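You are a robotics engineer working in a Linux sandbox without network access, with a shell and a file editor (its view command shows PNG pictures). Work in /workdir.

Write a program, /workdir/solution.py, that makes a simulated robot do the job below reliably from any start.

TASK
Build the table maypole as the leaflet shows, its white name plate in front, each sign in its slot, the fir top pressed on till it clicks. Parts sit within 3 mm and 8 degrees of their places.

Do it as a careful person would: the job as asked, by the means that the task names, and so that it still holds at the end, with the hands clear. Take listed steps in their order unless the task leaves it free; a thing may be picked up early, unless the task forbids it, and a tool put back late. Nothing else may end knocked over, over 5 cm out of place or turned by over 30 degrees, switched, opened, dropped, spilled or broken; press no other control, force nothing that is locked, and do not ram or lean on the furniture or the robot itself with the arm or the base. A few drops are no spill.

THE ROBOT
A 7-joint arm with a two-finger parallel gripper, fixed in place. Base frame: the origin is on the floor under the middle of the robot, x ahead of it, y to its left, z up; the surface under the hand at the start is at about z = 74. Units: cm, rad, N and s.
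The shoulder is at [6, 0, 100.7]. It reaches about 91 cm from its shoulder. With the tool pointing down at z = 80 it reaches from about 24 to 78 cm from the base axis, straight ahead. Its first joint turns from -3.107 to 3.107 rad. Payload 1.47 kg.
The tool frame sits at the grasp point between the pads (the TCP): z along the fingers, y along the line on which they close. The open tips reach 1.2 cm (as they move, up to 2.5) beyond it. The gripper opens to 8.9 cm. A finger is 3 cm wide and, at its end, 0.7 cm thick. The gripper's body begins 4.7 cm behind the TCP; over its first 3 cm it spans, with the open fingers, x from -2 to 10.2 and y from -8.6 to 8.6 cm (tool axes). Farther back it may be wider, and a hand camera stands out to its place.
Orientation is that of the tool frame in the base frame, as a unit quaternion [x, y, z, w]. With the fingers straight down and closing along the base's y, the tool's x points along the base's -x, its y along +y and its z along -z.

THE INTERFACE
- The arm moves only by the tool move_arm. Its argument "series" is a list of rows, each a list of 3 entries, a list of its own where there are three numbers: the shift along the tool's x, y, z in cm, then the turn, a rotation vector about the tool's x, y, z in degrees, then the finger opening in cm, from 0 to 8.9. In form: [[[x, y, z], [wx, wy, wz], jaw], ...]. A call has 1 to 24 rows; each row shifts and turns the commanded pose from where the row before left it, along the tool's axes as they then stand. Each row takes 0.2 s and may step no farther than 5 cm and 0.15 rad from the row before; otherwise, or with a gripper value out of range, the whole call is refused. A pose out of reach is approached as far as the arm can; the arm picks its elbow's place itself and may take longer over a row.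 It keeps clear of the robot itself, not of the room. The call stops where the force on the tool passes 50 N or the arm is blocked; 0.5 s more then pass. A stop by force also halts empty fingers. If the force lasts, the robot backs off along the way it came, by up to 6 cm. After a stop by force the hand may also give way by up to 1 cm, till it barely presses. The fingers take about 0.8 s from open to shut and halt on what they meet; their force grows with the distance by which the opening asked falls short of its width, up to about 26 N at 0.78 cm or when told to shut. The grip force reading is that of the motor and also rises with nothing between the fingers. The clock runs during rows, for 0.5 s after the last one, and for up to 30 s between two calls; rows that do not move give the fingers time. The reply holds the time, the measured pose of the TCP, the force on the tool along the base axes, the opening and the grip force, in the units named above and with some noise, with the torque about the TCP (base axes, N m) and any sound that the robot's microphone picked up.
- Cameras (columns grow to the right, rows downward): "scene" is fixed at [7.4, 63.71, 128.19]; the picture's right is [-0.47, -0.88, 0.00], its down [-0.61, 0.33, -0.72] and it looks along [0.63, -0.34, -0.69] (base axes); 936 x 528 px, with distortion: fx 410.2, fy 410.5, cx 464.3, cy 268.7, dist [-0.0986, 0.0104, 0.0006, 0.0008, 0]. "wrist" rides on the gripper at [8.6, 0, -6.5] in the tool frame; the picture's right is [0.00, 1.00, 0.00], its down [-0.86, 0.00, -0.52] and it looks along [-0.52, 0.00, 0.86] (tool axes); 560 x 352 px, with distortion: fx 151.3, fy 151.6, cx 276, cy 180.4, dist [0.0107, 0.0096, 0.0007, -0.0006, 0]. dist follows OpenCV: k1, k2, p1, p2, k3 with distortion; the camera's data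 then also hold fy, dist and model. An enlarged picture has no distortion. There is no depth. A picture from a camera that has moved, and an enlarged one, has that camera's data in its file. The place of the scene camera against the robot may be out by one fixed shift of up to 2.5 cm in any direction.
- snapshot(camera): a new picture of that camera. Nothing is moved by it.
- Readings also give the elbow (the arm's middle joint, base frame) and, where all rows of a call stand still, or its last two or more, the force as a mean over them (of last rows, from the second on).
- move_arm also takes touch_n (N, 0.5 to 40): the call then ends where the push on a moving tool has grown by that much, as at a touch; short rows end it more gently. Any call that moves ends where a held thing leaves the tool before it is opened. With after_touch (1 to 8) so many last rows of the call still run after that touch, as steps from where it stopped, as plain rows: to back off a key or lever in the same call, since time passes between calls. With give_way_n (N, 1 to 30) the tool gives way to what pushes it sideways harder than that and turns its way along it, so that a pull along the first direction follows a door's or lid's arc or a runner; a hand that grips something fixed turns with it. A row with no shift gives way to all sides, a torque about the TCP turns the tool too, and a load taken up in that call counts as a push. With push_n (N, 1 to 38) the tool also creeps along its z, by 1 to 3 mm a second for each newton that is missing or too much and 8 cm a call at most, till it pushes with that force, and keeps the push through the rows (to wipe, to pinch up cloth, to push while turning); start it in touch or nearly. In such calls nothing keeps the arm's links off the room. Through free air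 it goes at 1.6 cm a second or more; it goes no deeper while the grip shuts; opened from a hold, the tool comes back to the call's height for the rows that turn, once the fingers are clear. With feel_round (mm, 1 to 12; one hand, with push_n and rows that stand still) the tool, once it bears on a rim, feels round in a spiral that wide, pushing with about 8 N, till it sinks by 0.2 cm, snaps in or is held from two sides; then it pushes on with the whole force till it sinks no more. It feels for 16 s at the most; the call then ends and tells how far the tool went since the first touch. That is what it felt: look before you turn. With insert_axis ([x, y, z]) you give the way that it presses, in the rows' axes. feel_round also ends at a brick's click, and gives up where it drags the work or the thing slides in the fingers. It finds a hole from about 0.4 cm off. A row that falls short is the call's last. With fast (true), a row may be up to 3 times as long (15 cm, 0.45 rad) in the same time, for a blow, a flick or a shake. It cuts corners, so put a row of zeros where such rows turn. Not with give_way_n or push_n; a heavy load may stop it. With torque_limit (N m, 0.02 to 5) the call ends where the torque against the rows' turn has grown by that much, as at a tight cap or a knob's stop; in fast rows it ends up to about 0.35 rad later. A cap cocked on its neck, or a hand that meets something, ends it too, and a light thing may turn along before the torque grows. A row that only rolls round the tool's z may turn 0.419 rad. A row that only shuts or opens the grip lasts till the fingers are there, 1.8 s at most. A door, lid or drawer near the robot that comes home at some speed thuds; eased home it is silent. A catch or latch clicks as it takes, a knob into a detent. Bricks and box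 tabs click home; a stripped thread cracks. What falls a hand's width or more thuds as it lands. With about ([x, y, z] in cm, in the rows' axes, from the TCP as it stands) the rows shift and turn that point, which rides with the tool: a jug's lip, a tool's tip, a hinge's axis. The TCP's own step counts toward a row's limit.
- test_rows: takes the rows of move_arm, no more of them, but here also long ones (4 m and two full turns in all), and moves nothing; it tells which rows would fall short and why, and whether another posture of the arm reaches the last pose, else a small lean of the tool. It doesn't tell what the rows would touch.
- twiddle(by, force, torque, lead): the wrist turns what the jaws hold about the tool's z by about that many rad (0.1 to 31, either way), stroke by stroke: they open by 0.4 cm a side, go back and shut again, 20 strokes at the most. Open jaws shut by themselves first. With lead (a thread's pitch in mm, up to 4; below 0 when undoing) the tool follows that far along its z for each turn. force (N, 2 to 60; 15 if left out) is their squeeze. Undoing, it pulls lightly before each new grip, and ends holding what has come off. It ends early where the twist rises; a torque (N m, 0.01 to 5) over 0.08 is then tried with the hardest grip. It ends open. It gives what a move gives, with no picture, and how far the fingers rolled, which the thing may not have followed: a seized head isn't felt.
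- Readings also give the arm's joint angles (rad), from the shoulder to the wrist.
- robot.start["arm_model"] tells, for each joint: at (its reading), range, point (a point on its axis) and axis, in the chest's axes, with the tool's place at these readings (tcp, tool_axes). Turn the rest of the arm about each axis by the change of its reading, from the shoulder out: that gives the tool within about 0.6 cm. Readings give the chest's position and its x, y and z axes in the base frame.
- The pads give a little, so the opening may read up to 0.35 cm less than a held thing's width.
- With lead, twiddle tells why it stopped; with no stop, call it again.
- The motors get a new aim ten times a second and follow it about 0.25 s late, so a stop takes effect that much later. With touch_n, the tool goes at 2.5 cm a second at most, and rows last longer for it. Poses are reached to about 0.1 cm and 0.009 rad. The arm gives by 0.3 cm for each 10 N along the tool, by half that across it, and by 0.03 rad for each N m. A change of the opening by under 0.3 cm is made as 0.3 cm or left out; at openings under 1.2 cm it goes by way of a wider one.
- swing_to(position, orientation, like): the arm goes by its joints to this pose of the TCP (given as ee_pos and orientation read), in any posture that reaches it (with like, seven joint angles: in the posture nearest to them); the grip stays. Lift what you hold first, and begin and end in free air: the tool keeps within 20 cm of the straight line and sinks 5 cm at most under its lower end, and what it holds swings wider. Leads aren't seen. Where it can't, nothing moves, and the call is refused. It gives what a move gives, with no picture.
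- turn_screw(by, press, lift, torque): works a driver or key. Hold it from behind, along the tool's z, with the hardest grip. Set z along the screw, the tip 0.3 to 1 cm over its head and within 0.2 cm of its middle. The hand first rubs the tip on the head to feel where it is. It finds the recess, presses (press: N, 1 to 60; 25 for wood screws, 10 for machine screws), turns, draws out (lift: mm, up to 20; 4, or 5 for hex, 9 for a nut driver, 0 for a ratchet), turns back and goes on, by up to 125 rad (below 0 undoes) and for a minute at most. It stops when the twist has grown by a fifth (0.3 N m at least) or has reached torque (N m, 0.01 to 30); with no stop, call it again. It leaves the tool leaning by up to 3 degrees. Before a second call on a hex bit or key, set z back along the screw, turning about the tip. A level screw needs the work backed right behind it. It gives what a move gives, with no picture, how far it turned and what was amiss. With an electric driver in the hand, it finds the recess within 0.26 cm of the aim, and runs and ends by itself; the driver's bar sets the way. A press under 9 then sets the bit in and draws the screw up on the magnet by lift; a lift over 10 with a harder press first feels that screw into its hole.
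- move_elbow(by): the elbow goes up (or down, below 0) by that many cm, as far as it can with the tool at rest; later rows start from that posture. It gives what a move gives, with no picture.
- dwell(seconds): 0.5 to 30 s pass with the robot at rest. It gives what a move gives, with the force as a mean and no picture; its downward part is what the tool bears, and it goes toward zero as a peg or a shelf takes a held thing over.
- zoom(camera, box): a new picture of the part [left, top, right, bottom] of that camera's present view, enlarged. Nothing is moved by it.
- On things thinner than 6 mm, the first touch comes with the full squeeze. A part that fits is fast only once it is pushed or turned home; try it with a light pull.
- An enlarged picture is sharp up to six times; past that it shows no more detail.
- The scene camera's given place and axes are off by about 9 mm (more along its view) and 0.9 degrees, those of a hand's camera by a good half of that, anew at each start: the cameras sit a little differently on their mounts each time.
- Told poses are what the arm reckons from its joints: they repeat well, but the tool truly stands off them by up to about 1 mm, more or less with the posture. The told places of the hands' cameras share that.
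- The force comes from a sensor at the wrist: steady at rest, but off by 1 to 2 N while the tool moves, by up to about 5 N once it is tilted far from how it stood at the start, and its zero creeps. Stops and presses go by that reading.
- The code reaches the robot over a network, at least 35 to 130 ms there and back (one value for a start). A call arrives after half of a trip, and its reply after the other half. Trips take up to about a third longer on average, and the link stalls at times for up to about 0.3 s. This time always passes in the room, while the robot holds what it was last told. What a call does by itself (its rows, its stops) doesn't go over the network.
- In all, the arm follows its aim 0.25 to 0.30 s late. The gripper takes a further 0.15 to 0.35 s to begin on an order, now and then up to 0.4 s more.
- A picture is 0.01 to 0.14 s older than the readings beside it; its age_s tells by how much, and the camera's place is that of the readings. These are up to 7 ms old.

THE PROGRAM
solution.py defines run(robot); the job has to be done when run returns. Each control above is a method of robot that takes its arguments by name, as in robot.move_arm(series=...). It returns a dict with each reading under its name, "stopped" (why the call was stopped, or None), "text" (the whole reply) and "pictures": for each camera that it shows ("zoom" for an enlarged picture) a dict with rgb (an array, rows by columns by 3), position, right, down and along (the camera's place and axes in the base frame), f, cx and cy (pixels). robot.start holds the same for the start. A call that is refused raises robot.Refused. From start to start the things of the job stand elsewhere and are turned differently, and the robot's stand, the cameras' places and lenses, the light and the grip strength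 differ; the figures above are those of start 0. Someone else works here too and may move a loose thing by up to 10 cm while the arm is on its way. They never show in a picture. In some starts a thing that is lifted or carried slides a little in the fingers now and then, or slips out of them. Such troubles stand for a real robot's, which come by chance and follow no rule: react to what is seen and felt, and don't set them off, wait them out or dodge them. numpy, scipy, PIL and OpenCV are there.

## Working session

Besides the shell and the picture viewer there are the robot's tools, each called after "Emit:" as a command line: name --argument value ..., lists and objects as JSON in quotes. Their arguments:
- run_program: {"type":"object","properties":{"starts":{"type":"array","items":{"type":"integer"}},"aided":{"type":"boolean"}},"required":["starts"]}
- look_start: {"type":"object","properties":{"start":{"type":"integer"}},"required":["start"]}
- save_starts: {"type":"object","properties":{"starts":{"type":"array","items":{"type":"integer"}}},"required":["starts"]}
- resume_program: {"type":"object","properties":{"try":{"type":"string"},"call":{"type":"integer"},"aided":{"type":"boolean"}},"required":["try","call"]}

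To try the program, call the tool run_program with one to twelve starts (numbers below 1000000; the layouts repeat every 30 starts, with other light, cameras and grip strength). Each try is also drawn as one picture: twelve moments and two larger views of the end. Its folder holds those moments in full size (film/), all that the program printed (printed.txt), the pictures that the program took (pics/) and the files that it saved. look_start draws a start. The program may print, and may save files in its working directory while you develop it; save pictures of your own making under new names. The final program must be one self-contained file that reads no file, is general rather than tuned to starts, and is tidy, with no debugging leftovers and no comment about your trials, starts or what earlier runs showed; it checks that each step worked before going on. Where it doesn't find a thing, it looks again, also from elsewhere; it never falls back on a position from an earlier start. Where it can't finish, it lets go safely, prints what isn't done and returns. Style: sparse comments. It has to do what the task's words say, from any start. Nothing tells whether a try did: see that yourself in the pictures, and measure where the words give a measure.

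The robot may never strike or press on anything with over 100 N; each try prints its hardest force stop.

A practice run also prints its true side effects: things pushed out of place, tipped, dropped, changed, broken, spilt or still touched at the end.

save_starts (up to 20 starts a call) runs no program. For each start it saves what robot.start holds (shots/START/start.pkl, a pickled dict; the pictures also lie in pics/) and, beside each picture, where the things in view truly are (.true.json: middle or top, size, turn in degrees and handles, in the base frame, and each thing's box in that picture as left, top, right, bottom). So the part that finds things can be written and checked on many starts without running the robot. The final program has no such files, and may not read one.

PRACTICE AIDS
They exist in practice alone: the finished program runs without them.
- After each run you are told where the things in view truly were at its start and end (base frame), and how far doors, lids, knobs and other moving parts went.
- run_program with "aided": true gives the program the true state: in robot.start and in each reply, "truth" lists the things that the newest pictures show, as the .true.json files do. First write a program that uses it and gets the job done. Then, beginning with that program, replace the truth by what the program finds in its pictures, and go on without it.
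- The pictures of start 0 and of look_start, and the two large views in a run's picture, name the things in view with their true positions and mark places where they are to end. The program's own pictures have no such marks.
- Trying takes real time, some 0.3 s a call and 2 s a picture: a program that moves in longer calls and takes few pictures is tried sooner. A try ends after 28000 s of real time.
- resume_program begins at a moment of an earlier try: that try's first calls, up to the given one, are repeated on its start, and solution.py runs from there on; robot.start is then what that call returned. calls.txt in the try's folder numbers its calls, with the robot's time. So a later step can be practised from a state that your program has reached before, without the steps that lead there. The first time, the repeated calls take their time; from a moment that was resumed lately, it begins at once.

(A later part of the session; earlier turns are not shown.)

```bash
cd /workdir && ls && wc -l src/*.py && cat dev/build.py && ls runs | tail -20
```

```text
dev
pics
runs
shots
solution.py
src
start0
   174 src/a_geom.py
   160 src/b_shapes.py
   186 src/bb_parts.py
   234 src/c_vision.py
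   193 src/d_find.py
   188 src/e_motion.py
   204 src/f_plan.py
   250 src/g_job.py
   184 src/h_hand.py
   334 src/i_build.py
  2107 total
import glob,sys
s=''.join(open(f).read() for f in sorted(glob.glob('src/*.py')))
if 'final' in sys.argv: s=''.join(l for l in s.splitlines(True) if not l.rstrip().endswith('#DEV'))
else: s+=open('dev/harness.py').read()+''.join(open(f).read() for f in sys.argv[1:])
open('solution.py','w').write(s); compile(s,'solution.py','exec'); print(len(s.splitlines()),'lines')
021_start24
021_start25
021_start26
021_start28
021_start29
022_start1
022_start11
022_start22
022_start27
023_start11
024_start11
025_start1
025_start11
025_start22
025_start27
026_start11
026_start22
026_start26
026_start27
026_start5
```

```bash
cd /workdir && cat src/a_geom.py src/b_shapes.py src/bb_parts.py
```

```text
"""Builds the table maypole. Lengths are in cm, angles in rad; poses are 4 x 4 matrices."""
import itertools
from collections import namedtuple

import cv2
import numpy as np
from scipy.optimize import least_squares
from scipy.sparse.csgraph import dijkstra
from scipy.spatial import ConvexHull, cKDTree
from scipy.spatial.transform import Rotation

UP = np.array([0.0, 0.0, 1.0])
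QUARTER, HALF, FULL = np.pi / 2, np.pi, 2 * np.pi
TABLE = 74.0
OPEN = 8.9
BERTH = 0.45  # kept from tall things, which tip over unfelt
CAMERA = np.array([8.6, 0.0, -6.5])  # in the tool's frame
LEVERS = np.array([55, 55, 30, 45, 25, 28, 12.0])  # about how far the hand goes for a rad of each joint
DICE = np.random.default_rng(0)  # so that a plan that failed is not simply repeated


class Trouble(Exception):
    """A step did not work out and may be tried again."""


class NoWay(Trouble):
    """The arm cannot get there; it has not moved."""


class BadGrip(Trouble):
    """The held part has to be put down and taken anew."""


class Lost(Trouble):
    """A part was looked for everywhere in vain."""


# ---------------------------------------------------------------- geometry

def pose(p=(0, 0, 0), R=None):
    T = np.eye(4)
    T[:3, 3] = p
    if R is not None:
        T[:3, :3] = R
    return T


def rot(vector):
    return cv2.Rodrigues(np.asarray(vector, float))[0]


def rotvec(R):
    return Rotation.from_matrix(R).as_rotvec()


def shift(x=0.0, y=0.0, z=0.0):
    return pose((x, y, z))


def turn(x=0.0, y=0.0, z=0.0):
    return pose(R=rot((x, y, z)))


def inv(T):
    return pose(-T[:3, :3].T @ T[:3, 3], T[:3, :3].T)


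def apply(T, points):
    return np.asarray(points, float) @ T[:3, :3].T + T[:3, 3]


def unit(v):
    return v / np.maximum(np.linalg.norm(v, axis=-1, keepdims=True), 1e-12)


def dot(a, b):
    return np.einsum('...i,...i->...', a, b)


def wrap(angle, period=2 * np.pi):
    return (angle + period / 2) % period - period / 2


def heading(v):
    return np.arctan2(v[1], v[0])


def azimuth(H):
    """Where the hand's camera side points."""
    return heading(H[:3, 1]) + QUARTER


def lean(T):
    return np.arccos(np.clip(T[2, 2], -1, 1))


def apart(A, B):
    """Distance and angle between two poses."""
    return np.linalg.norm(A[:3, 3] - B[:3, 3]), np.linalg.norm(rotvec(A[:3, :3].T @ B[:3, :3]))


def blend(A, B, t):
    return pose(A[:3, 3] + t * (B[:3, 3] - A[:3, 3]), A[:3, :3] @ rot(t * rotvec(A[:3, :3].T @ B[:3, :3])))


def hand_pose(p, side, tilt=0.0):
    """Fingers down, the camera towards that side, the fingers leaning that way by tilt."""
    return pose(p) @ turn(z=side) @ turn(y=-tilt) @ turn(x=np.pi)


def ramp(x, zero, one):
    return np.clip((x - zero) / (one - zero), 0, 1)


def grid(*axes):
    return np.array(list(itertools.product(*axes)), float)


class Chain:
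    """Kinematics of the arm."""

    def __init__(self, start):
        model = start['arm_model']
        chest = pose(start['chest position'], np.array(start['chest axes']).T)
        self.at = np.array(model['at'])
        self.low, self.high = np.array(model['range']).T
        self.points = apply(chest, model['point'])
        self.axes = unit(np.array(model['axis']) @ chest[:3, :3].T)
        self.tool = chest @ pose(model['tcp'], Rotation.from_matrix(np.array(model['tool_axes']).T).as_matrix())
        self.shoulder = self.points[0]

    def forward(self, q):
        """The tool's pose, and a point and the axis of each joint."""
        R, p = np.eye(3), np.zeros(3)
        points, axes = np.empty((7, 3)), np.empty((7, 3))
        for i in range(7):
            points[i], axes[i] = R @ self.points[i] + p, R @ self.axes[i]
            R = R @ rot(self.axes[i] * (q[i] - self.at[i]))
            p = points[i] - R @ self.points[i]
        return pose(p, R) @ self.tool, points, axes

    def bearing(self, p):
        return heading(np.asarray(p)[:2] - self.shoulder[:2])

    def range(self, p):
        return np.linalg.norm((p - self.shoulder)[..., :2], axis=-1)

    def allows(self, q):
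        spare = np.array([0.2, 0.15, 0.2, 0.3, 0.3, 0.3, 0.35])
        return np.all(q > self.low + spare) and np.all(q < self.high - spare) and q[3] > 0.56 and q[5] > 0.12

    def solve(self, T, q=None, strict=True):
        """Joints that reach T with the elbow up and room to spare, or None."""
        if np.linalg.norm(T[:3, 3] - 24.7 * T[:3, 2] - self.shoulder) > 73:
            return None
        fresh = q is None
        if fresh:
            q = np.array([self.bearing(T[:3, 3] - 22 * T[:3, 2]), 0.3, 0, 1.7, 0, 1.1, 0])
            first = self.forward(q)[0]
            q[6] = wrap(heading(first[:3, 1]) - heading(T[:3, 1]))
        q = np.array(q, float)
        q[2] = 0.0
        free = [0, 1, 3, 4, 5, 6]
        for _ in range(30):
            now, points, axes = self.forward(q)
            error = np.r_[(T[:3, 3] - now[:3, 3]) / 30, cv2.Rodrigues(T[:3, :3] @ now[:3, :3].T)[0].ravel()]
            if error @ error < 1e-7:
                if fresh:
                    q[6] = wrap(q[6])
                return q if self.allows(q) or not strict else None
            J = np.hstack([np.cross(axes, now[:3, 3] - points) / 30, axes]).T[:, free]
            step = np.linalg.solve(J.T @ J + 1e-3 * np.eye(6), J.T @ error)
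            q[free] += step * min(1.0, 0.5 / np.abs(step).max())
        return None


# ---------------------------------------------------------------- shapes

ANY, GREEN, RED, BROWN, WOOD, YELLOW, BLUE, WHITE, BLACK, STRIPED, BARE = range(11)


def circle(radius, z, n=40):
    a = np.arange(n) * 2 * np.pi / n
    return np.c_[radius * np.cos(a), radius * np.sin(a), np.full(n, z)]


def rectangle(sx, sy, z, x=0.0, y=0.0):
    return np.array([[x + i * sx / 2, y + j * sy / 2, z] for i, j in ((1, 1), (-1, 1), (-1, -1), (1, -1))])


def spaced(a, b, gap):
    n = max(1, int(np.linalg.norm(b - a) / gap + 0.47))
    return a + (b - a) * ((np.arange(n) + 0.5) / n)[:, None]


class Solid:
    """A convex body between two like polygons. Its edges count in a fit with the given weight."""

    def __init__(self, low, high, colour, bevel=0.0, weight=1.0, capped=True):
        self.low, self.high = low, high
        self.colour, self.bevel, self.weight, self.capped = colour, bevel, weight, capped
        self.smooth = len(low) > 7
        self.corners = np.vstack([low, high])
        self.middle = self.corners.mean(0)
        self.radius = np.linalg.norm(self.corners - self.middle, axis=1).max()
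        cap = np.cross(low[1] - low[0], low[2] - low[1])
        normals = unit(np.vstack([np.cross(np.roll(low, -1, 0) - low, high - low), cap, cap]))
        anchors = np.vstack([low, low[0], high[0]])
        self.normals = normals * np.sign(dot(normals, anchors - self.middle))[:, None]
        self.offsets = dot(self.normals, anchors)

    def edges(self, gap):
        n, rows = len(self.low), []
        for i in range(n):
            lines = [(self.low[i], self.high[i], (i - 1) % n, not self.smooth)]
            if self.capped:
                lines += [(ring[i], ring[(i + 1) % n], n + k, True) for k, ring in enumerate((self.low, self.high))]
            for a, b, other, sharp in lines:
                n1, n2 = self.normals[i], self.normals[other]
                points = spaced(a, b, gap)
                weight = self.weight * np.linalg.norm(b - a) / len(points)
                rows.append(edge_rows(points, unit(b - a), n1, n2, -n1 - n2, self.colour, weight, sharp,
                                      self.bevel * sharp))
        return np.vstack(rows)

    def skin(self, gap, rng):
        """Points spread over the surface, with their normals."""
        low, high, n = self.low, self.high, len(self.low)
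        low2, high2, side = np.roll(low, -1, 0), np.roll(high, -1, 0), np.arange(n)
        fans = [(low, low2, high, side), (high, high2, low2, side)]
        if self.capped:
            fans += [(low, low2, np.tile(low.mean(0), (n, 1)), np.full(n, n)),
                     (high, high2, np.tile(high.mean(0), (n, 1)), np.full(n, n + 1))]
        a, b, c, face = (np.concatenate(column) for column in zip(*fans))
        area = np.cumsum(np.linalg.norm(np.cross(b - a, c - a), axis=1) / 2)
        count = int(area[-1] / gap ** 2) + 1
        k = np.searchsorted(area, (np.arange(count) + 0.5) / count * area[-1])
        s, t = np.sqrt(rng.random((count, 1))), rng.random((count, 1))
        return a[k] + s * (b[k] - a[k] + t * (c[k] - b[k])), self.normals[face[k]]

    def distance(self, points):
        """A lower bound of the distance; below zero inside."""
        return (points @ self.normals.T - self.offsets).max(1)

    def hides(self, eye, points, grow):
        rays = eye - points
        off = np.linalg.norm(np.cross(self.middle - points, unit(rays)), axis=1)
        near = np.flatnonzero(off < self.radius + grow)
        hidden = np.zeros(len(points), bool)
        if len(near):
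            rate = rays[near] @ self.normals.T
            t = (self.offsets + grow - points[near] @ self.normals.T) / np.where(rate == 0, 1e-12, rate)
            enter = np.where(rate < 0, t, 0).max(1, initial=0)
            hidden[near] = enter < np.where(rate >= 0, t, 1).min(1, initial=1)
        return hidden


def edge_rows(points, tangent, n1, n2, inward, colour, weight, sharp=True, bevel=0.0):
    vectors = [np.broadcast_to(v, points.shape) for v in (tangent, n1, n2, unit(inward))]
    return np.hstack([points, *vectors, np.tile([colour, weight, sharp, bevel], (len(points), 1))])


def box(sx, sy, z0, z1, colour, x=0.0, y=0.0, **options):
    return Solid(rectangle(sx, sy, z0, x, y), rectangle(sx, sy, z1, x, y), colour, **options)


def cone(r0, z0, r1, z1, colour, n=40, **options):
    return Solid(circle(r0, z0, n), circle(r1, z1, n), colour, **options)


def rod(a, b, radius, colour, **options):
    u = unit(np.cross(b - a, UP))
    ring = circle(radius, 0, 8)[:, :2] @ np.array([u, unit(np.cross(b - a, u))])
    return Solid(a + ring, b + ring, colour, capped=False, **options)


def rim(outline, normal=UP, gap=0.12, weight=1.0):
    """Edges of a hole in a flat face."""
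    rows = []
    for a, b in zip(outline, np.roll(outline, -1, 0)):
        points = spaced(a, b, gap)
        rows.append(edge_rows(points, unit(b - a), normal, normal, (a + b) / 2 - outline.mean(0), ANY,
                              weight * np.linalg.norm(b - a) / len(points)))
    return np.vstack(rows)


class Shape:
    """A thing as the cameras see it: edges, coloured surface points and the solids that hide them."""

    def __init__(self, solids, marks=(), paint=None, gap=0.15):
        self.solids = solids
        self.corners = np.vstack([s.corners for s in solids])
        self.middle = (self.corners.min(0) + self.corners.max(0)) / 2
        self.radius = np.linalg.norm(self.corners - self.middle, axis=1).max()
        self.edges = np.vstack([s.edges(gap) for s in solids] + list(marks))
        self.edges = self.edges[self.edges[:, 16] > 0]
        rng = np.random.default_rng(0)
        skins = [s.skin(1.7 * gap, rng) for s in solids]
        points, normals = (np.vstack(column) for column in zip(*skins))
        colours = np.concatenate([np.full(len(p), s.colour) for s, (p, _) in zip(solids, skins)])
        if paint:
            colours = paint(points, normals, colours)
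        keep = rng.permutation(np.flatnonzero(self.distance(points + 0.02 * normals) > 0))
        self.points, self.normals, self.colours = points[keep], normals[keep], colours[keep]
        cloud = np.vstack([self.corners, self.edges[:, :3], self.points])
        self.cloud = cloud[np.unique(np.round(cloud / (3 * gap)), axis=0, return_index=True)[1]]

    def distance(self, points):
        return np.min([s.distance(points) for s in self.solids], axis=0)

    def bottom(self, T):
        return apply(T, self.corners)[:, 2].min()

    def top(self, T):
        return apply(T, self.corners)[:, 2].max()

    def hides(self, eye, points, grow=-0.012):
        return np.any([s.hides(eye, points, grow) for s in self.solids], axis=0)


def pole_shape(top, body=5.5, radius=1.107, pitch=2.68, phase=1.75, share=0.49):
    """A white rod with one red band wound round it, and the given top."""
    marks = []
    for start, inward in ((0.0, UP), (share, -UP)):
        z = np.arange(0.15, body - 0.15, 0.04)
        a = 2 * np.pi * (z / pitch - start) - phase
        out = np.c_[np.cos(a), np.sin(a), 0 * a]
        tangent = unit(np.cross(UP, out) * 2 * np.pi * radius + pitch * UP)
        marks.append(edge_rows(radius * out + np.outer(z, UP), tangent, out, out, inward, RED, 0.1))

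    def paint(p, n, colours):
        band = (p[:, 2] / pitch - (np.arctan2(p[:, 1], p[:, 0]) + phase) / (2 * np.pi)) % 1 < share
        return np.where(colours == STRIPED, np.where(band & (np.abs(n[:, 2]) < 0.5), RED, WHITE), colours)
    return Shape([cone(radius, 0, radius, body, STRIPED)] + top, marks, paint)


def foot_shape():
    return Shape([cone(6.98, 0, 6.98, 0.65, BLACK, 96, weight=0.3), cone(6.99, 0.65, 6.98, 1.68, GREEN, 96, weight=0.5),
                  cone(6.95, 1.68, 2, 2.35, GREEN, 24, weight=0), box(1, 1, 2.35, 4.17, WOOD, bevel=0.1, weight=2),
                  box(6.23, 2.2, 2.35, 2.51, WHITE, y=-4.3, bevel=0.04)], gap=0.2)


def board_shape():
    pegs = [Solid(circle(0.42, 1.15, 12) + (x, 0, 0), circle(0.42, 2.35, 12) + (x, 0, 0), WOOD) for x in (-6.5, 6.5)]
    return Shape([box(19.9, 5.9, 0, 1.15, WOOD)] + pegs, gap=0.2)


def leaflet_shape():
    sheet = np.array([(-21, -9.6, 0.45), (21, -9.6, 0.45), (21, 5.4, 26.5), (-21, 5.4, 26.5)])
    prop = np.array([(0, -9.0, 0), (0, 9.65, 0), (0, 2.5, 20)])
    return Shape([Solid(sheet, sheet + (0, 0.1, -0.05), WHITE),
                  Solid(prop - (17, 0, 0), prop + (17, 0, 0), ANY, weight=0)], gap=0.4)


def arm_shape(length, slots):
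    holes = [rectangle(1.1, 1.1, 1.18)] + [rectangle(1.5, 0.7, 1.18, x) for x in slots]
    return Shape([box(length - 0.08, 1.97, 0, 1.18, BROWN)], [rim(hole) for hole in holes])


def sign_shape(colour):
    half = [(1.19, 0, 1.1), (1.7, 0, 2.27), (1.7, 0, 4.48)]
    face = np.array(half + [(0, 0, 4.98)] + [(-x, y, z) for x, y, z in half[::-1]])

    def paint(p, n, colours):
        return np.where((np.abs(p[:, 0]) < 1.25) & (np.abs(p[:, 2] - 3.05) < 1.35), ANY, colours)
    shape = Shape([Solid(face - (0, 0.295, 0), face + (0, 0.295, 0), colour, bevel=0.06),
                   box(1.38, 0.59, 0, 1.1, WOOD, bevel=0.06)], paint=paint, gap=0.11)
    shape.cloud[:, 0] *= 0.85  # a sign yields a little in its slot
    return shape


def wreath_shape(radius):
    tube = circle(0.545, 0, 10)[:, [0, 2, 1]] + (radius, 0, 0.6)
    ring = [Solid(apply(turn(z=a), tube), apply(turn(z=a + np.pi / 8), tube), GREEN, capped=False, weight=0.2)
            for a in np.arange(16) * np.pi / 8]
    spokes = [rod(*apply(turn(z=a), [(0.9, 0, 1.6), (radius - 0.17, 0, 1.16)]), 0.12, RED, weight=0.4)
              for a in (np.arange(4) + 0.5) * np.pi / 2]
    return Shape([cone(0.9, 0, 0.9, 2.8, WHITE)] + ring + spokes, [rim(circle(0.54, 2.8))])


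def fir_shape():
    return Shape([cone(1.0, 0, 1.0, 1.6, BROWN), cone(1.8, 1.6, 1.8, 1.86, GREEN), cone(1.8, 1.86, 1.1, 2.9, GREEN),
                  cone(1.5, 2.9, 0.7, 4.2, GREEN), cone(1.0, 4.2, 0.06, 5.8, GREEN)], gap=0.12)


def tip_reach(jaw):
    """How far the finger tips stand beyond the TCP."""
    return np.sqrt(5.5 ** 2 - (jaw / 2 - 0.9) ** 2) - 3.0


def finger_poses(jaw):
    return [turn(z=a) @ shift(0, jaw / 2, tip_reach(jaw)) for a in (0, np.pi)]


FINGER = Shape([box(3.2, 0.8, -4, 0, BLACK, y=0.4), box(3.2, 1.5, -6, -2, BLACK, y=0.75)], gap=0.5)


# ---------------------------------------------------------------- the kit

# The pads close on point, reach depth beyond it and stay above floor; only a final hold serves to set the part.
# The hand comes from the part's top, or from where the turn side takes the top.
Hold = namedtuple('Hold', 'point width depth floor yaws round cost final side', defaults=(False, 0.0, True, pose()))


def all_round(n):
    return tuple(np.arange(n) * FULL / n)


class Kind:
    """A sort of thing: its telling colour, the ways it may lie, its symmetry and how it may be held.

    A rest is a turn, the angle after which its heading repeats, and the number of headings to try.
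    """

    def __init__(self, name, shape, colour, rests, folds=1, holds=()):
        self.name, self.shape, self.colour, self.folds, self.holds = name, shape, colour, folds, holds
        self.round = any(hold.round for hold in holds)
        self.ups = np.array([R[2, :3] for R, _, _ in rests])
        self.rests = [self.grounded(turn(z=k * period / n) @ R) for R, period, n in rests for k in range(n)]

    def grounded(self, T):
        """The pose shifted so that the thing rests on the origin."""
        return shift(*-apply(T, self.shape.middle)[:2], -self.shape.bottom(T)) @ T

    def levelled(self, T):
        """The pose turned into the nearest rest."""
        ups = apply(turn(z=heading(T[2]) + np.pi), self.ups) if self.round else self.ups
        up = T[:3, :3] @ ups[np.argmax(ups @ T[2, :3])]
        centre = pose(apply(T, self.shape.middle))
        return centre @ turn(*unit(np.cross(up, UP)) * np.arccos(min(up[2], 1))) @ inv(centre) @ T


def pole_kind(name, top, holds):
    rests = [(turn(), FULL, 8)] + [(turn(y=QUARTER) @ turn(z=k * FULL / 3), FULL, 20) for k in range(3)]
    return Kind(name, pole_shape(top), RED, rests, 4, holds)


def arm_kind(name, length, slots):
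    rests = [(turn(), HALF, int(1.6 * length)), (turn(x=QUARTER), HALF, int(1.6 * length)), (turn(x=-QUARTER), HALF, 0)]
    places = np.arange(-3, 4) * (length / 6 - 0.6)
    holds = [Hold((x, 0, 0.7), 2.0, 0.52, 0.0, (0, HALF), cost=0.1 * abs(x), final=x == 0) for x in places]
    holds += [Hold((x, -0.5 * way, 0.59), 1.2, 0.35, 0.0, (0, HALF), False, 0.1 * abs(x), False, turn(x=way * QUARTER))
              for x in places for way in (1, -1)]
    return Kind(name, arm_shape(length, slots), BROWN, rests, 2, holds)


def sign_kind(name, colour):
    rests = [(turn(), HALF, 0), (turn(x=QUARTER), FULL, 20), (turn(x=-QUARTER), FULL, 0)]
    rests += [(turn(y=way * a), FULL, 12 * (way > 0)) for a in (1.15, QUARTER, 2.855) for way in (1, -1)]
    holds = [Hold((0, 0, 3.6), 3.4, 0.5, 0.0, (QUARTER, -QUARTER)),
             Hold((0, 0, 3.5), 0.6, 1.25, 0.0, (0, HALF), cost=0.8)]
    holds += [Hold((0, 0, 2.49), 5.0, 0.5, 0.0, (0, HALF), cost=5, final=False, side=turn(x=QUARTER))]
    return Kind(name, sign_shape(colour), colour, rests, 2, holds)


def wreath_kind(name, radius, overturned):
    rests = [(turn(), QUARTER, 6), (turn(y=HALF), QUARTER, 6)]
    rests += [(turn(y=overturned) @ turn(z=a), FULL, 12) for a in (0, QUARTER / 2)]
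    holds = [Hold((0, 0, 2.4), 1.8, 0.55, 1.8, all_round(16), True),
             Hold((0, 0, 0.4), 1.8, 0.5, 0.0, all_round(8), False, 1.0, False, turn(x=HALF)),
             Hold((0, 0, 0.6), 2 * radius + 1.1, 0.8, 0.0, all_round(8), True, 2.0, False)]
    holds += [Hold(apply(turn(z=a), (0, -radius, 0.6)), 1.1, 0.6, 0.0, (0, HALF), False, 1.0, False,
                   turn(z=a) @ turn(x=QUARTER)) for a in all_round(16)]
    return Kind(name, wreath_shape(radius), GREEN, rests, 4, [hold for hold in holds if hold.width < OPEN - 1])


FOOT = Kind('foot', foot_shape(), GREEN, [(turn(), FULL, 24)])
LEAFLET = Kind('leaflet', leaflet_shape(), WHITE, [(turn(), FULL, 0)])
HOLDER = Kind('sign holder', Shape([box(19.94, 9.94, 0, 1.6, WOOD)], gap=0.2), WOOD, [(turn(), HALF, 30)])
BOARD = Kind('peg board', board_shape(), WOOD, [(turn(), HALF, 30)])
SECTION = pole_kind('pole section', [box(0.99, 0.99, 5.3, 8.5, WOOD, bevel=0.1)],
                    [Hold((0, 0, 7.2), 1.0, 1.3, 5.8, all_round(4)),
                     Hold((0, 0, 4.4), 2.2, 1.2, 0.0, all_round(8), True, 1.0),
                     Hold((0, 0, 7.2), 1.2, 1.3, 5.8, (0, HALF), True, 3.0, final=False)])
TIP = pole_kind('pole tip', [cone(0.5, 5.5, 0.5, 12.3, WOOD, weight=0.5), cone(0.5, 12.3, 0.35, 12.5, WOOD, weight=0.2)],
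                [Hold((0, 0, 7.2), 1.0, 1.3, 5.8, all_round(16), True),
                 Hold((0, 0, 4.4), 2.2, 1.2, 0.0, all_round(8), True, 1.0)])
DOWEL = Shape([cone(0.5, 0, 0.5, 1.7, WOOD, capped=False)], gap=0.1)
LONG_ARM = arm_kind('long cross arm', 22.0, (-9, -4.6, 4.6, 9))
SHORT_ARM = arm_kind('short cross arm', 13.2, (-4.6, 4.6))
BELL, SKEP, STEIN, TREE, HEART, FLOWER = SIGNS = [
    sign_kind('red bell sign', RED), sign_kind('yellow skep sign', YELLOW), sign_kind('blue stein sign', BLUE),
    sign_kind('green fir sign', GREEN), sign_kind('white heart sign', WHITE), sign_kind('black flower sign', BLACK)]
LARGE_WREATH, SMALL_WREATH = WREATHS = wreath_kind('large wreath', 3.68, 2.63), wreath_kind('small wreath', 2.27, 2.34)
FIR_TOP = Kind('fir top', fir_shape(), GREEN, [(turn(), FULL, 1), (turn(y=1.985), FULL, 20), (turn(y=1.107), FULL, 20)],
               24, [Hold((0, 0, 1.73), 3.6, 1.25, 0.3, all_round(16), True)])
POLES = (SECTION, TIP)
ARMS = (LONG_ARM, SHORT_ARM)
SLABS = (HOLDER, BOARD, *ARMS)
HOLDER_SLOTS = [shift(x, y, 0.5) for x in (-6.8, 0, 6.8) for y in (-3.2, 3.2)]
BOARD_PEGS = [shift(x, 0, 1.2) @ turn(z=a) for x in (-6.5, 0, 6.5) for a in all_round(4)]
# Once found, the tip is followed without its stripes and the holder with its slots.
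FOLLOWED_AS = {TIP: Shape(TIP.shape.solids),
               HOLDER: Shape(HOLDER.shape.solids, [rim(apply(T, rectangle(1.6, 0.8, 1.1))) for T in HOLDER_SLOTS])}

# The leaflet's steps: the part, the step that brought the part it goes on (0 is the foot, None the sign holder),
# its seat on that part, and how far it slides in.
Step = namedtuple('Step', 'kind on seat depth')
STEPS = [Step(SECTION, 0, shift(z=2.4), 1.8), Step(LONG_ARM, 1, shift(z=5.5), 3.0),
         Step(SKEP, 2, shift(-4.6, 0, 0.1), 1.1), Step(HEART, 2, shift(4.6, 0, 0.1), 1.1),
         Step(STEIN, 2, shift(-9, 0, 0.1), 1.1), Step(TREE, 2, shift(9, 0, 0.1), 1.1),
         Step(SECTION, 1, shift(z=6.7), 1.8), Step(SHORT_ARM, 7, shift(z=5.5), 3.0),
         Step(BELL, 8, shift(-4.6, 0, 0.1), 1.1), Step(FLOWER, 8, shift(4.6, 0, 0.1), 1.1),
         Step(TIP, 7, shift(z=6.7), 1.8), Step(LARGE_WREATH, 11, shift(z=5.5), 7.0),
         Step(SMALL_WREATH, 11, shift(z=8.3), 4.2), Step(FIR_TOP, 11, shift(z=11.1), 1.4)]


class Thing:
    def __init__(self, kind):
        self.kind = kind
        self.shape = FOLLOWED_AS.get(kind, kind.shape)
        self.pose = self.hint = None
        self.handled, self.touch_ups = False, 0

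    @property
    def middle(self):
        return apply(self.pose, self.shape.middle)

    def lose(self):
        self.hint, self.pose = self.middle, None
```

```bash
cd /workdir && cat src/c_vision.py src/d_find.py
```

```text
# ---------------------------------------------------------------- seeing

FINE = (0.3, 0.2, 0.12, 0.07, 0.05)


def colour_maps(image):
    """How well each pixel suits each colour; the image is scaled so that the table is (1, 1, 1)."""
    r, g, b = cv2.split(image)
    total = r + g + b + 0.03
    x, y, light = (r - g) / total, (g - b) / total, total / 3
    strength, hue = np.hypot(x, y), np.degrees(np.arctan2(y, x))

    def within(v, a, b, c, d):
        return np.minimum(ramp(v, a, b), ramp(v, d, c))
    red = within(hue, -35, -20, 10, 18) * ramp(strength, 0.14, 0.26)
    pale = ramp(strength, 0.125, 0.085)
    white = pale * np.maximum(ramp(light, 1.05, 1.3), 0.8 * ramp(x + y, 0.02, 0.045) * ramp(light, 0.35, 0.55))
    return np.array([
        np.full_like(r, 0.6),
        within(hue, 85, 105, 165, 180) * ramp(strength, 0.035, 0.085),
        red,
        within(hue, 2, 12, 29, 37) * within(strength, 0.06, 0.11, 0.38, 0.5) * ramp(light, 1.3, 1.0),
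        within(hue, 27, 36, 60, 72) * within(strength, 0.065, 0.105, 0.3, 0.38),
        within(hue, 44, 52, 80, 92) * ramp(strength, 0.18, 0.28),
        within(hue, -170, -150, -95, -75) * ramp(strength, 0.05, 0.11),
        white,
        ramp(light, 0.55, 0.33) * ramp(strength, 0.22, 0.13),
        np.minimum(red + white, 1),
        ramp(strength, 0.075, 0.04) * ramp(light, 0.25, 0.4)], np.float32)


class Sight:
    """What a camera would take in that sits at mount on the hand, with the hand at that pose and holding load."""

    def __init__(self, picture, hand, mount, jaw, load=None):
        self.hand, self.mount, self.jaw, self.load = hand, mount, jaw, load
        self.f, self.centre = picture['f'], np.array([picture['cx'], picture['cy']])
        self.size = np.array(picture['rgb'].shape[1::-1])

    @property
    def camera(self):
        return self.hand @ self.mount

    def project(self, points):
        p = apply(inv(self.camera), points)
        return self.centre + self.f * p[..., :2] / np.maximum(p[..., 2:], 0.01)

    def inside(self, pixels, margin=2):
        return np.all((pixels > margin) & (pixels < self.size - 1 - margin), axis=-1)

    def scale(self, point):
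        """Pixels to the cm at that point."""
        return self.f / max(apply(inv(self.camera), point)[2], 1.0)


class View(Sight):
    """An undistorted picture."""

    def __init__(self, picture, hand, mount, table_colour, jaw):
        super().__init__(picture, hand, mount, jaw)
        self.image = cv2.GaussianBlur(picture['rgb'].astype(np.float32) / np.float32(table_colour), (0, 0), 0.7)
        self.colours = colour_maps(self.image)
        level = np.sqrt(cv2.blur(self.image.mean(2), (9, 9)) + 0.1)[..., None]
        self.gx = cv2.Scharr(self.image, cv2.CV_32F, 1, 0) / (32 * level)
        self.gy = cv2.Scharr(self.image, cv2.CV_32F, 0, 1) / (32 * level)
        self.spread = {}

    def maps(self, slack):
        """Colour maps, then edge maps for eight directions, widened by about slack pixels."""
        slack = int(np.round(1.5 ** np.round(np.log(max(slack, 1)) / np.log(1.5))))
        if slack not in self.spread:
            xx, yy, xy = dot(self.gx, self.gx), dot(self.gy, self.gy), dot(self.gx, self.gy)
            strength = np.sqrt(np.hypot(xx - yy, 2 * xy))
            angle = np.arctan2(2 * xy, xx - yy)
            disc = cv2.getStructuringElement(cv2.MORPH_ELLIPSE, (slack // 2 * 2 + 1,) * 2)
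            edges = [cv2.dilate(np.float32(ramp(strength, 0.015, 0.11) * ramp(np.cos(angle - k * np.pi / 4), 0.3, 0.9)),
                                disc) for k in range(8)]
            blurred = [cv2.GaussianBlur(m, (0, 0), 0.5 * slack) for m in list(self.colours) + edges]
            self.spread[slack] = np.uint8(255 * np.array(blurred))
        return self.spread[slack]


def sample(image, pixels):
    pixels = np.float32(pixels)
    return cv2.remap(image, pixels[..., 0], pixels[..., 1], cv2.INTER_CUBIC, borderMode=cv2.BORDER_REPLICATE)


def in_sight(shape, T, view, points, others):
    """Which of the shape's points lie in the picture, hidden by nothing."""
    eye, world = view.camera[:3, 3], apply(T, points)
    seen = np.flatnonzero(view.inside(view.project(world)))
    target = apply(T, shape.middle)
    blockers = [(shape, T, -0.012)] + [(s, P, 0.06) for s, P in others]
    blockers += [(FINGER, view.hand @ P, 0.05) for P in finger_poses(view.jaw)]
    if view.load:
        blockers.append((view.load[0], view.hand @ view.load[1], 0.15))
    for other, P, grow in blockers:
        middle = apply(P, other.middle) - eye
        along = np.clip(middle @ (target - eye) / np.sum((target - eye) ** 2), 0, 1)
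        if len(seen) and np.linalg.norm(middle - along * (target - eye)) < other.radius + shape.radius:
            back = inv(P)
            seen = seen[~other.hides(apply(back, eye), apply(back, world[seen]), grow)]
    return seen


def outline(shape, T, view, others=()):
    """The visible edge points, and in the picture their places and outward normals."""
    e = shape.edges
    eye = apply(inv(T), view.camera[:3, 3])
    rays = unit(eye - e[:, :3])
    c1, c2 = dot(rays, e[:, 6:9]), dot(rays, e[:, 9:12])
    brink = (c1 > 0) != (c2 > 0)
    index = np.flatnonzero(brink | (e[:, 17] > 0) & (np.minimum(c1, c2) > 0.12))
    index = index[in_sight(shape, T, view, e[index, :3], others)]
    e, rays, brink = e[index], rays[index], brink[index]
    n1, n2, inward = e[:, 6:9], e[:, 9:12], e[:, 12:15]
    across = unit(np.cross(rays, e[:, 3:6]))
    across *= np.where(dot(across, inward) > 0, -1, 1)[:, None]
    # a rounded edge shows a little inside the sharp one
    bulge = np.where(brink[:, None], across, -inward)
    points = e[:, :3] + e[:, 18:] * (bulge - (n1 + n2) / (1 + dot(n1, n2))[:, None])
    pixels = view.project(apply(T, points))
    tangent = unit(view.project(apply(T, points + 0.01 * e[:, 3:6])) - pixels)
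    normal = np.c_[-tangent[:, 1], tangent[:, 0]]
    normal *= np.sign(dot(normal, view.project(apply(T, points + 0.01 * across)) - pixels))[:, None]
    crease = ~brink & (dot(n1, n2) < 0.99)
    return points, pixels, normal, e[:, 15].astype(int), e[:, 16] * np.where(crease, 0.3, 1.0), index


def surface(shape, T, view, others=(), most=400):
    eye = apply(inv(T), view.camera[:3, 3])
    index = np.flatnonzero((dot(unit(eye - shape.points), shape.normals) > 0.2) & (shape.colours != ANY))[:most]
    seen = index[in_sight(shape, T, view, shape.points[index], others)]
    return shape.points[seen], shape.colours[seen], len(seen) / max(len(index), 1)


def match(shape, T, view, reach, others=()):
    """Looks up to reach cm to both sides of each edge point for that edge in the picture."""
    points, pixels, normal, colour, weight, index = outline(shape, T, view, others)
    if not len(points):
        return points, pixels, normal, weight, weight, index
    span = max(2.0, reach * view.scale(apply(T, shape.middle)))
    t = np.arange(-np.ceil(span) - 1, np.ceil(span) + 1.1, 0.5)
    line = pixels[:, None] + t[:, None] * normal[:, None]
    gx, gy = sample(view.gx, line), sample(view.gy, line)
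    nx, ny = normal[:, :1, None], normal[:, 1:, None]
    step = np.linalg.norm(gx * nx + gy * ny, axis=2)
    clean = np.maximum(step - 1.2 * np.linalg.norm(gx * ny - gy * nx, axis=2) - 0.008, 0)
    within = np.clip(np.round(line - 2.5 * normal[:, None]), 0, view.size - 1).astype(int)
    merit = clean / (clean + 0.05) * (0.4 + 0.6 * view.colours[colour[:, None], within[..., 1], within[..., 0]])
    merit = merit[:, 2:-2] * ((step[:, 2:-2] >= step[:, 1:-3]) & (step[:, 2:-2] > step[:, 3:-1]))
    k = np.argmax(merit * np.exp(-(t[2:-2] / span) ** 2), axis=1)
    rows = np.arange(len(k))
    before, peak, after = step[rows, k], step[rows, k + 2], step[rows, k + 4]
    offset = t[k + 2] + np.clip(0.5 * (after - before) / np.maximum(2 * peak - before - after, 1e-6), -0.5, 0.5)
    return points, pixels + offset[:, None] * normal, normal, weight * merit[rows, k], weight, index


def refine(shape, T, views, spread, others=(), reaches=FINE, prior=None, frame=None):
    """Fits the shape's edges to the views.

    spread tells how far the pose may be from prior along and about the axes of frame,
    by default the base's axes at the shape's origin.
    """
    prior = T if prior is None else prior
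    frame = pose(prior[:3, 3]) if frame is None else frame
    change = inv(frame) @ T @ inv(prior) @ frame
    x = np.r_[change[:3, 3], rotvec(change[:3, :3])]
    stiffness = np.diag(1 / np.square(np.maximum(spread, 1e-5)))
    for reach in reaches:
        matches = [(view, match(shape, T, view, reach, others)) for view in views]
        for _ in range(4):
            H, g = stiffness.copy(), -stiffness @ x
            for view, (points, found, normal, weight, _, _) in matches:
                camera, world = view.camera, apply(T, points)
                p = apply(inv(camera), world)
                pull = np.c_[normal, -dot(normal, p[:, :2]) / p[:, 2]] * view.f / p[:, 2:] @ camera[:3, :3].T
                J = np.hstack([pull @ frame[:3, :3], np.cross(world - apply(frame, x[:3]), pull) @ frame[:3, :3]])
                error = dot(found - view.project(world), normal)
                width = max(0.7, 0.4 * reach * view.scale(apply(T, shape.middle)))
                w = 6 * weight / (1 + (error / width) ** 2) ** 2
                H += J.T @ (J * w[:, None])
                g += J.T @ (w * error)
            x += np.linalg.solve(H, g)
            T = frame @ pose(x[:3], rot(x[3:])) @ inv(frame) @ prior
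    return T


def agreement(shape, T, views, others=()):
    """From 0 to 1: how well the edges and the colours in the views bear out the pose."""
    hit = length = good = count = 0.0
    for view in views:
        points, found, normal, weight, full, _ = match(shape, T, view, 0.08, others)
        error = dot(found - view.project(apply(T, points)), normal)
        width = max(1.2, 0.04 * view.scale(apply(T, shape.middle)))
        hit += np.sum(np.minimum(3 * weight, full) * np.exp(-(error / width) ** 2))
        length += full.sum()
        points, colours, _ = surface(shape, T, view, others)
        u, v = np.round(view.project(apply(T, points))).astype(int).T
        good += view.colours[colours, v, u].sum()
        count += len(points)
    return np.sqrt(hit / (length + 0.5) * good / (count + 5))


def scores(shape, T, offsets, views, slack, others=(), most=50):
    """A quick measure of fit for the pose T shifted by each of the offsets."""
    total, share = np.zeros((2, len(offsets))), 0.3
    for view in views:
        skin, colours, seen = surface(shape, T, view, others, most)
        if seen < 0.15:
            continue
        points, _, normal, _, weight, _ = outline(shape, T, view, others)
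        if not len(points):
            continue
        k = np.searchsorted(np.cumsum(weight), (np.arange(most) + 0.5) / most * weight.sum())
        ways = len(view.colours) + np.round(np.arctan2(normal[k, 1], normal[k, 0]) * 8 / np.pi).astype(int) % 8
        maps = view.maps(slack * view.scale(apply(T, shape.middle)))
        pixels = view.project(apply(T, np.vstack([skin, points[k]])) + offsets[:, None])
        pixels = np.clip(pixels + 0.5, 0, view.size - 1).astype(int)
        values = maps[np.r_[colours, ways], pixels[..., 1], pixels[..., 0]]
        total += seen * np.array([values[:, :len(skin)].mean(1), values[:, len(skin):].mean(1)]) / 255
        share += seen
    return np.sqrt(total[0] * total[1]) / share


def search(shape, poses, offsets, views, slack, others=()):
    """Each of the poses at its best offset, the best first."""
    found = []
    for T in poses:
        values = scores(shape, T, offsets, views, slack, others)
        found.append((values.max(), pose(offsets[values.argmax()]) @ T))
    return sorted(found, key=lambda item: -item[0])


# ---------------------------------------------------------------- finding

def colour_spots(kind, views, known, centre, reach):
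    """Places on the table with a patch of the kind's colour that no known thing accounts for."""
    axis = np.arange(-reach, reach, 0.5)
    ground = (centre + grid(axis, axis, [0])).reshape(len(axis), len(axis), 3)
    heights = (1.2, 3.0, 4.8) if kind in POLES else (1.0, 2.5)
    votes, count = np.zeros((2, len(axis), len(axis), len(heights)))
    for view in views:
        shown = view.colours[kind.colour].copy()
        for shape, T in list(known) + [(FINGER, view.hand @ P) for P in finger_poses(view.jaw)]:
            for solid in shape.solids:
                alike = solid.colour == kind.colour or solid.colour == STRIPED and kind.colour in (RED, WHITE)
                if alike or shape is LEAFLET.shape:
                    points = apply(T, shape.cloud if shape is LEAFLET.shape else solid.corners)
                    points = points[apply(inv(view.camera), points)[:, 2] > 2]
                    if len(points):
                        hull = cv2.convexHull(np.int32(view.project(points)))
                        cv2.polylines(cv2.fillConvexPoly(shown, hull, 0), [hull], True, 0, 5)
        for k, height in enumerate(heights):
            pixels = view.project(ground + height * UP)
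            votes[..., k] += sample(shown, pixels) * view.inside(pixels)
            count[..., k] += view.inside(pixels)
    votes /= count + 0.3
    sigma = 0.6 * min(kind.shape.radius, 7)
    blobs = (cv2.GaussianBlur(votes, (0, 0), sigma) - 0.9 * cv2.GaussianBlur(votes, (0, 0), 4 * sigma)).max(2)
    peaks = (blobs == cv2.dilate(blobs, np.ones((9, 9)))) & (blobs > 0.004)
    spots = ground[peaks][np.argsort(-blobs[peaks])]
    around = np.vstack([circle(kind.shape.radius + extra, 0) for extra in (2, 5, 8)])
    return [spot for spot in spots[:40] if bareness(spot + around, views) > 0.25]


def best_views(views, point, most=3):
    """The sharpest views of the point, each from another place."""
    chosen = []
    for view in sorted(views, key=lambda view: -view.f / np.linalg.norm(view.camera[:3, 3] - point)):
        if view.inside(view.project(point), 8) and all(apart(view.camera, other.camera)[0] > 1 for other in chosen):
            chosen.append(view)
    return chosen[:most]


def overlap(shape, T, others):
    """The share of the shape's surface that lies within the others."""
    points = apply(T, shape.points[:300] - 0.15 * shape.normals[:300])
    inside = np.zeros(len(points), bool)
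    for other, P in others:
        if np.linalg.norm(apply(P, other.middle) - apply(T, shape.middle)) < other.radius + shape.radius:
            inside |= other.distance(apply(inv(P), points)) < 0
    return inside.mean()


def bareness(points, views):
    """How much of the plain table top the views show at the points."""
    values = [np.zeros(1)]
    for view in views:
        pixels = view.project(points)
        u, v = pixels[view.inside(pixels)].astype(int).T
        values.append(view.colours[BARE, v, u])
    return np.concatenate(values).mean()


def fit_resting(kind, T, views, others, tilt=0.01, rise=0.15, reaches=(0.6, 0.45, 0.3, 0.2, 0.12, 0.07)):
    frame, spread = pose(apply(T, kind.shape.middle)), [1, 1, rise, tilt, tilt, 0.5]
    if kind.round and lean(T) > 1:
        frame, spread[3] = frame @ turn(z=heading(T[:3, 2])), 0.5 if kind.colour == RED else tilt
    return refine(kind.shape, T, views, spread, others, reaches, frame=frame)


def likeness(kind, T, views, others):
    """The agreement, with due weight on the dowel that tells the tip from a section."""
    score = agreement(kind.shape, T, views, others)
    if kind in POLES:
        dowel = agreement(DOWEL, T @ shift(z=10.6 if kind is TIP else 8.9), views, others)
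        return (score + dowel) / 2 if kind is TIP else score - max(dowel - 0.35, 0) * 0.6
    return score


def fit_closely(kind, T, views, others):
    """The pose near T that close views bear out best, with its likeness."""
    shape, axis = kind.shape, np.arange(-1, 1.1, 0.25)
    centre = pose(apply(T, shape.middle))
    if kind in POLES:
        poses = [T @ turn(z=a) for a in all_round(16)]
    else:
        poses = [centre @ turn(z=a) @ inv(centre) @ T for a in np.linspace(-0.28, 0.28, int(shape.radius) // 2 * 2 + 3)]
    rough = search(shape, poses, grid(axis, axis, axis), views, 0.25, others)[:4]
    fits = [fit_resting(kind, T, views, others, 0.1, 0.5)]
    fits += [fit_resting(kind, P, views, others, 0.1, 0.5, FINE) for _, P in rough]
    return max(((likeness(kind, P, views, others), P) for P in fits), key=lambda item: item[0])


def sightings(kind, views, known, spots, guesses=(), reach=None):
    """Poses of such a thing near the spots or the guesses, with their agreement, the likeliest first."""
    shape, rough = kind.shape, []
    reach = reach or max(2.5, 0.75 * shape.radius if kind.colour in (BROWN, WOOD, GREEN) else 0)
    axis = np.arange(-reach, reach + 0.1, 0.5)
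    offsets = grid(axis, axis, (0, 1.3, 2.3) if kind.holds else (0,))
    for spot in spots:
        fits = search(shape, [pose(spot) @ T for T in kind.rests], offsets, best_views(views, spot + 2 * UP), 0.5)[:6]
        fits = [(score, T) for score, T in fits if overlap(shape, T, known) < 0.3]
        rough += [(score - 0.07 * k, T) for k, (score, T) in enumerate(fits)]
    rough = [T for _, T in sorted(rough, key=lambda item: -item[0])]
    found = []
    for T in rough[:16] + [T for T in guesses if overlap(shape, T, known) < 0.3]:
        near = best_views(views, apply(T, shape.middle))
        T = fit_resting(kind, T, near, known)
        if overlap(shape, T, known) < 0.3:
            around = apply(T, shape.middle) + circle(0.6 * shape.radius + 3, -1)
            found.append((likeness(kind, T, near, known) * min(0.75 + 0.6 * bareness(around, near), 1), T))
    return sorted(found, key=lambda item: -item[0])


def stocked(holder, signs, views):
    """From 0.6 to 1: how far the views show the signs in the slots of a holder at that pose."""
    near = best_views(views, holder[:3, 3])
    fits = [search(sign, [holder @ slot for slot in HOLDER_SLOTS], np.zeros((1, 3)), near, 0.5)[0][0] for sign in signs]
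    return np.clip(0.5 + np.mean(fits or 1), 0.6, 1)


def find_leaflet(views, foot):
    poses = [foot @ shift(y=25) @ turn(z=a) for a in np.arange(-0.6, 0.61, 0.04)]
    offsets = grid(np.arange(-35, 36), np.arange(-14, 25), [0]) @ foot[:3, :3].T
    rough = search(LEAFLET.shape, poses, offsets, views, 1.0)[:4]
    fits = [fit_resting(LEAFLET, T, views, (), reaches=(1.5, 1.0, 0.6, 0.4)) for _, T in rough]
    return max(((agreement(LEAFLET.shape, T, views), T) for T in fits), key=lambda item: item[0])


class Eyes:
    """The wrist camera."""

    def __init__(self, robot, arm):
        self.robot, self.arm = robot, arm
        self.lens = robot.snapshot(camera='wrist')['pictures']['wrist']
        self.told = inv(arm.hand) @ self.camera(self.lens)
        self.mount = self.told
        self.table_colour = None

    @staticmethod
    def camera(picture):
        axes = np.array([picture['right'], picture['down'], picture['along']]).T
        return pose(picture['position'], Rotation.from_matrix(axes).as_matrix())

    def covers(self, point):
        p = apply(inv(self.arm.hand @ self.mount), point)
        return abs(p[0]) < 1.5 * p[2] and -0.9 * p[2] < p[1] < 0.6 * p[2]

    def shoot(self, point, radius):
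        """A view of all within radius of the point."""
        lens, p = self.lens, apply(inv(self.arm.hand @ self.mount), point)
        size = np.array(lens['rgb'].shape[1::-1])
        depth = max(p[2], 1.0)
        half = size * np.clip(lens['f'] * radius * np.linalg.norm(p) / depth ** 2 / size[1], 1 / 12, 1 / 2)
        centre = np.clip((lens['cx'], lens['cy']) + lens['f'] * p[:2] / depth, half, size - half)
        picture = self.robot.zoom(camera='wrist', box=np.r_[centre - half, centre + half].tolist())['pictures']['zoom']
        if self.table_colour is None:
            self.table_colour = self.commonest_colour(picture['rgb'])
        return View(picture, self.camera(picture) @ inv(self.told), self.mount, self.table_colour, self.arm.width)

    @staticmethod
    def commonest_colour(rgb):
        h, w = rgb.shape[:2]
        pixels = np.float32(rgb[h // 5:h // 2:2, w // 4:3 * w // 4:2]).reshape(-1, 3) + 1
        logs = np.log(pixels)
        tones = np.c_[np.diff(logs) / 0.03, logs.mean(1) / 0.25]
        return np.median(pixels[max(cKDTree(tones).query_ball_point(tones[::20], 1), key=len)], axis=0)

    def calibrate(self, views, foot):
        """Finds the camera's true place on the hand from views of the foot; gives the foot's pose."""
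        shape, start, axis = FOOT.shape, self.told, np.arange(-2.4, 2.5, 0.2)
        matches = []
        for view in views:
            T = search(shape, [foot], grid(axis, axis, (-1, 0, 1)), [view], 0.3)[0][1]
            matches.append(match(shape, fit_resting(FOOT, T, [view], (), rise=1), view, 0.08))

        def placed(x):
            return pose(x[6:9]) @ foot @ turn(z=x[9])

        def errors(x):
            self.mount = pose(x[:3]) @ start @ turn(*x[3:6])
            parts = [x[:3] / 0.5, x[3:6] / 0.01]
            for view, (points, found, normal, weight, _, _) in zip(views, matches):
                view.mount = self.mount
                parts.append(np.sqrt(6 * weight) * dot(found - view.project(apply(placed(x), points)), normal))
            return np.concatenate(parts)
        x = np.zeros(10)
        for reach in (0.25, 0.12, 0.08, 0.08):
            x = least_squares(errors, x, loss='soft_l1', f_scale=0.5).x
            errors(x)
            matches = [match(shape, placed(x), view, reach) for view in views]
        note('calib', x[:3], np.degrees(x[3:6]), placed(x)[:3, 3], np.median(abs(errors(x))))  #DEV
        return placed(x)
```

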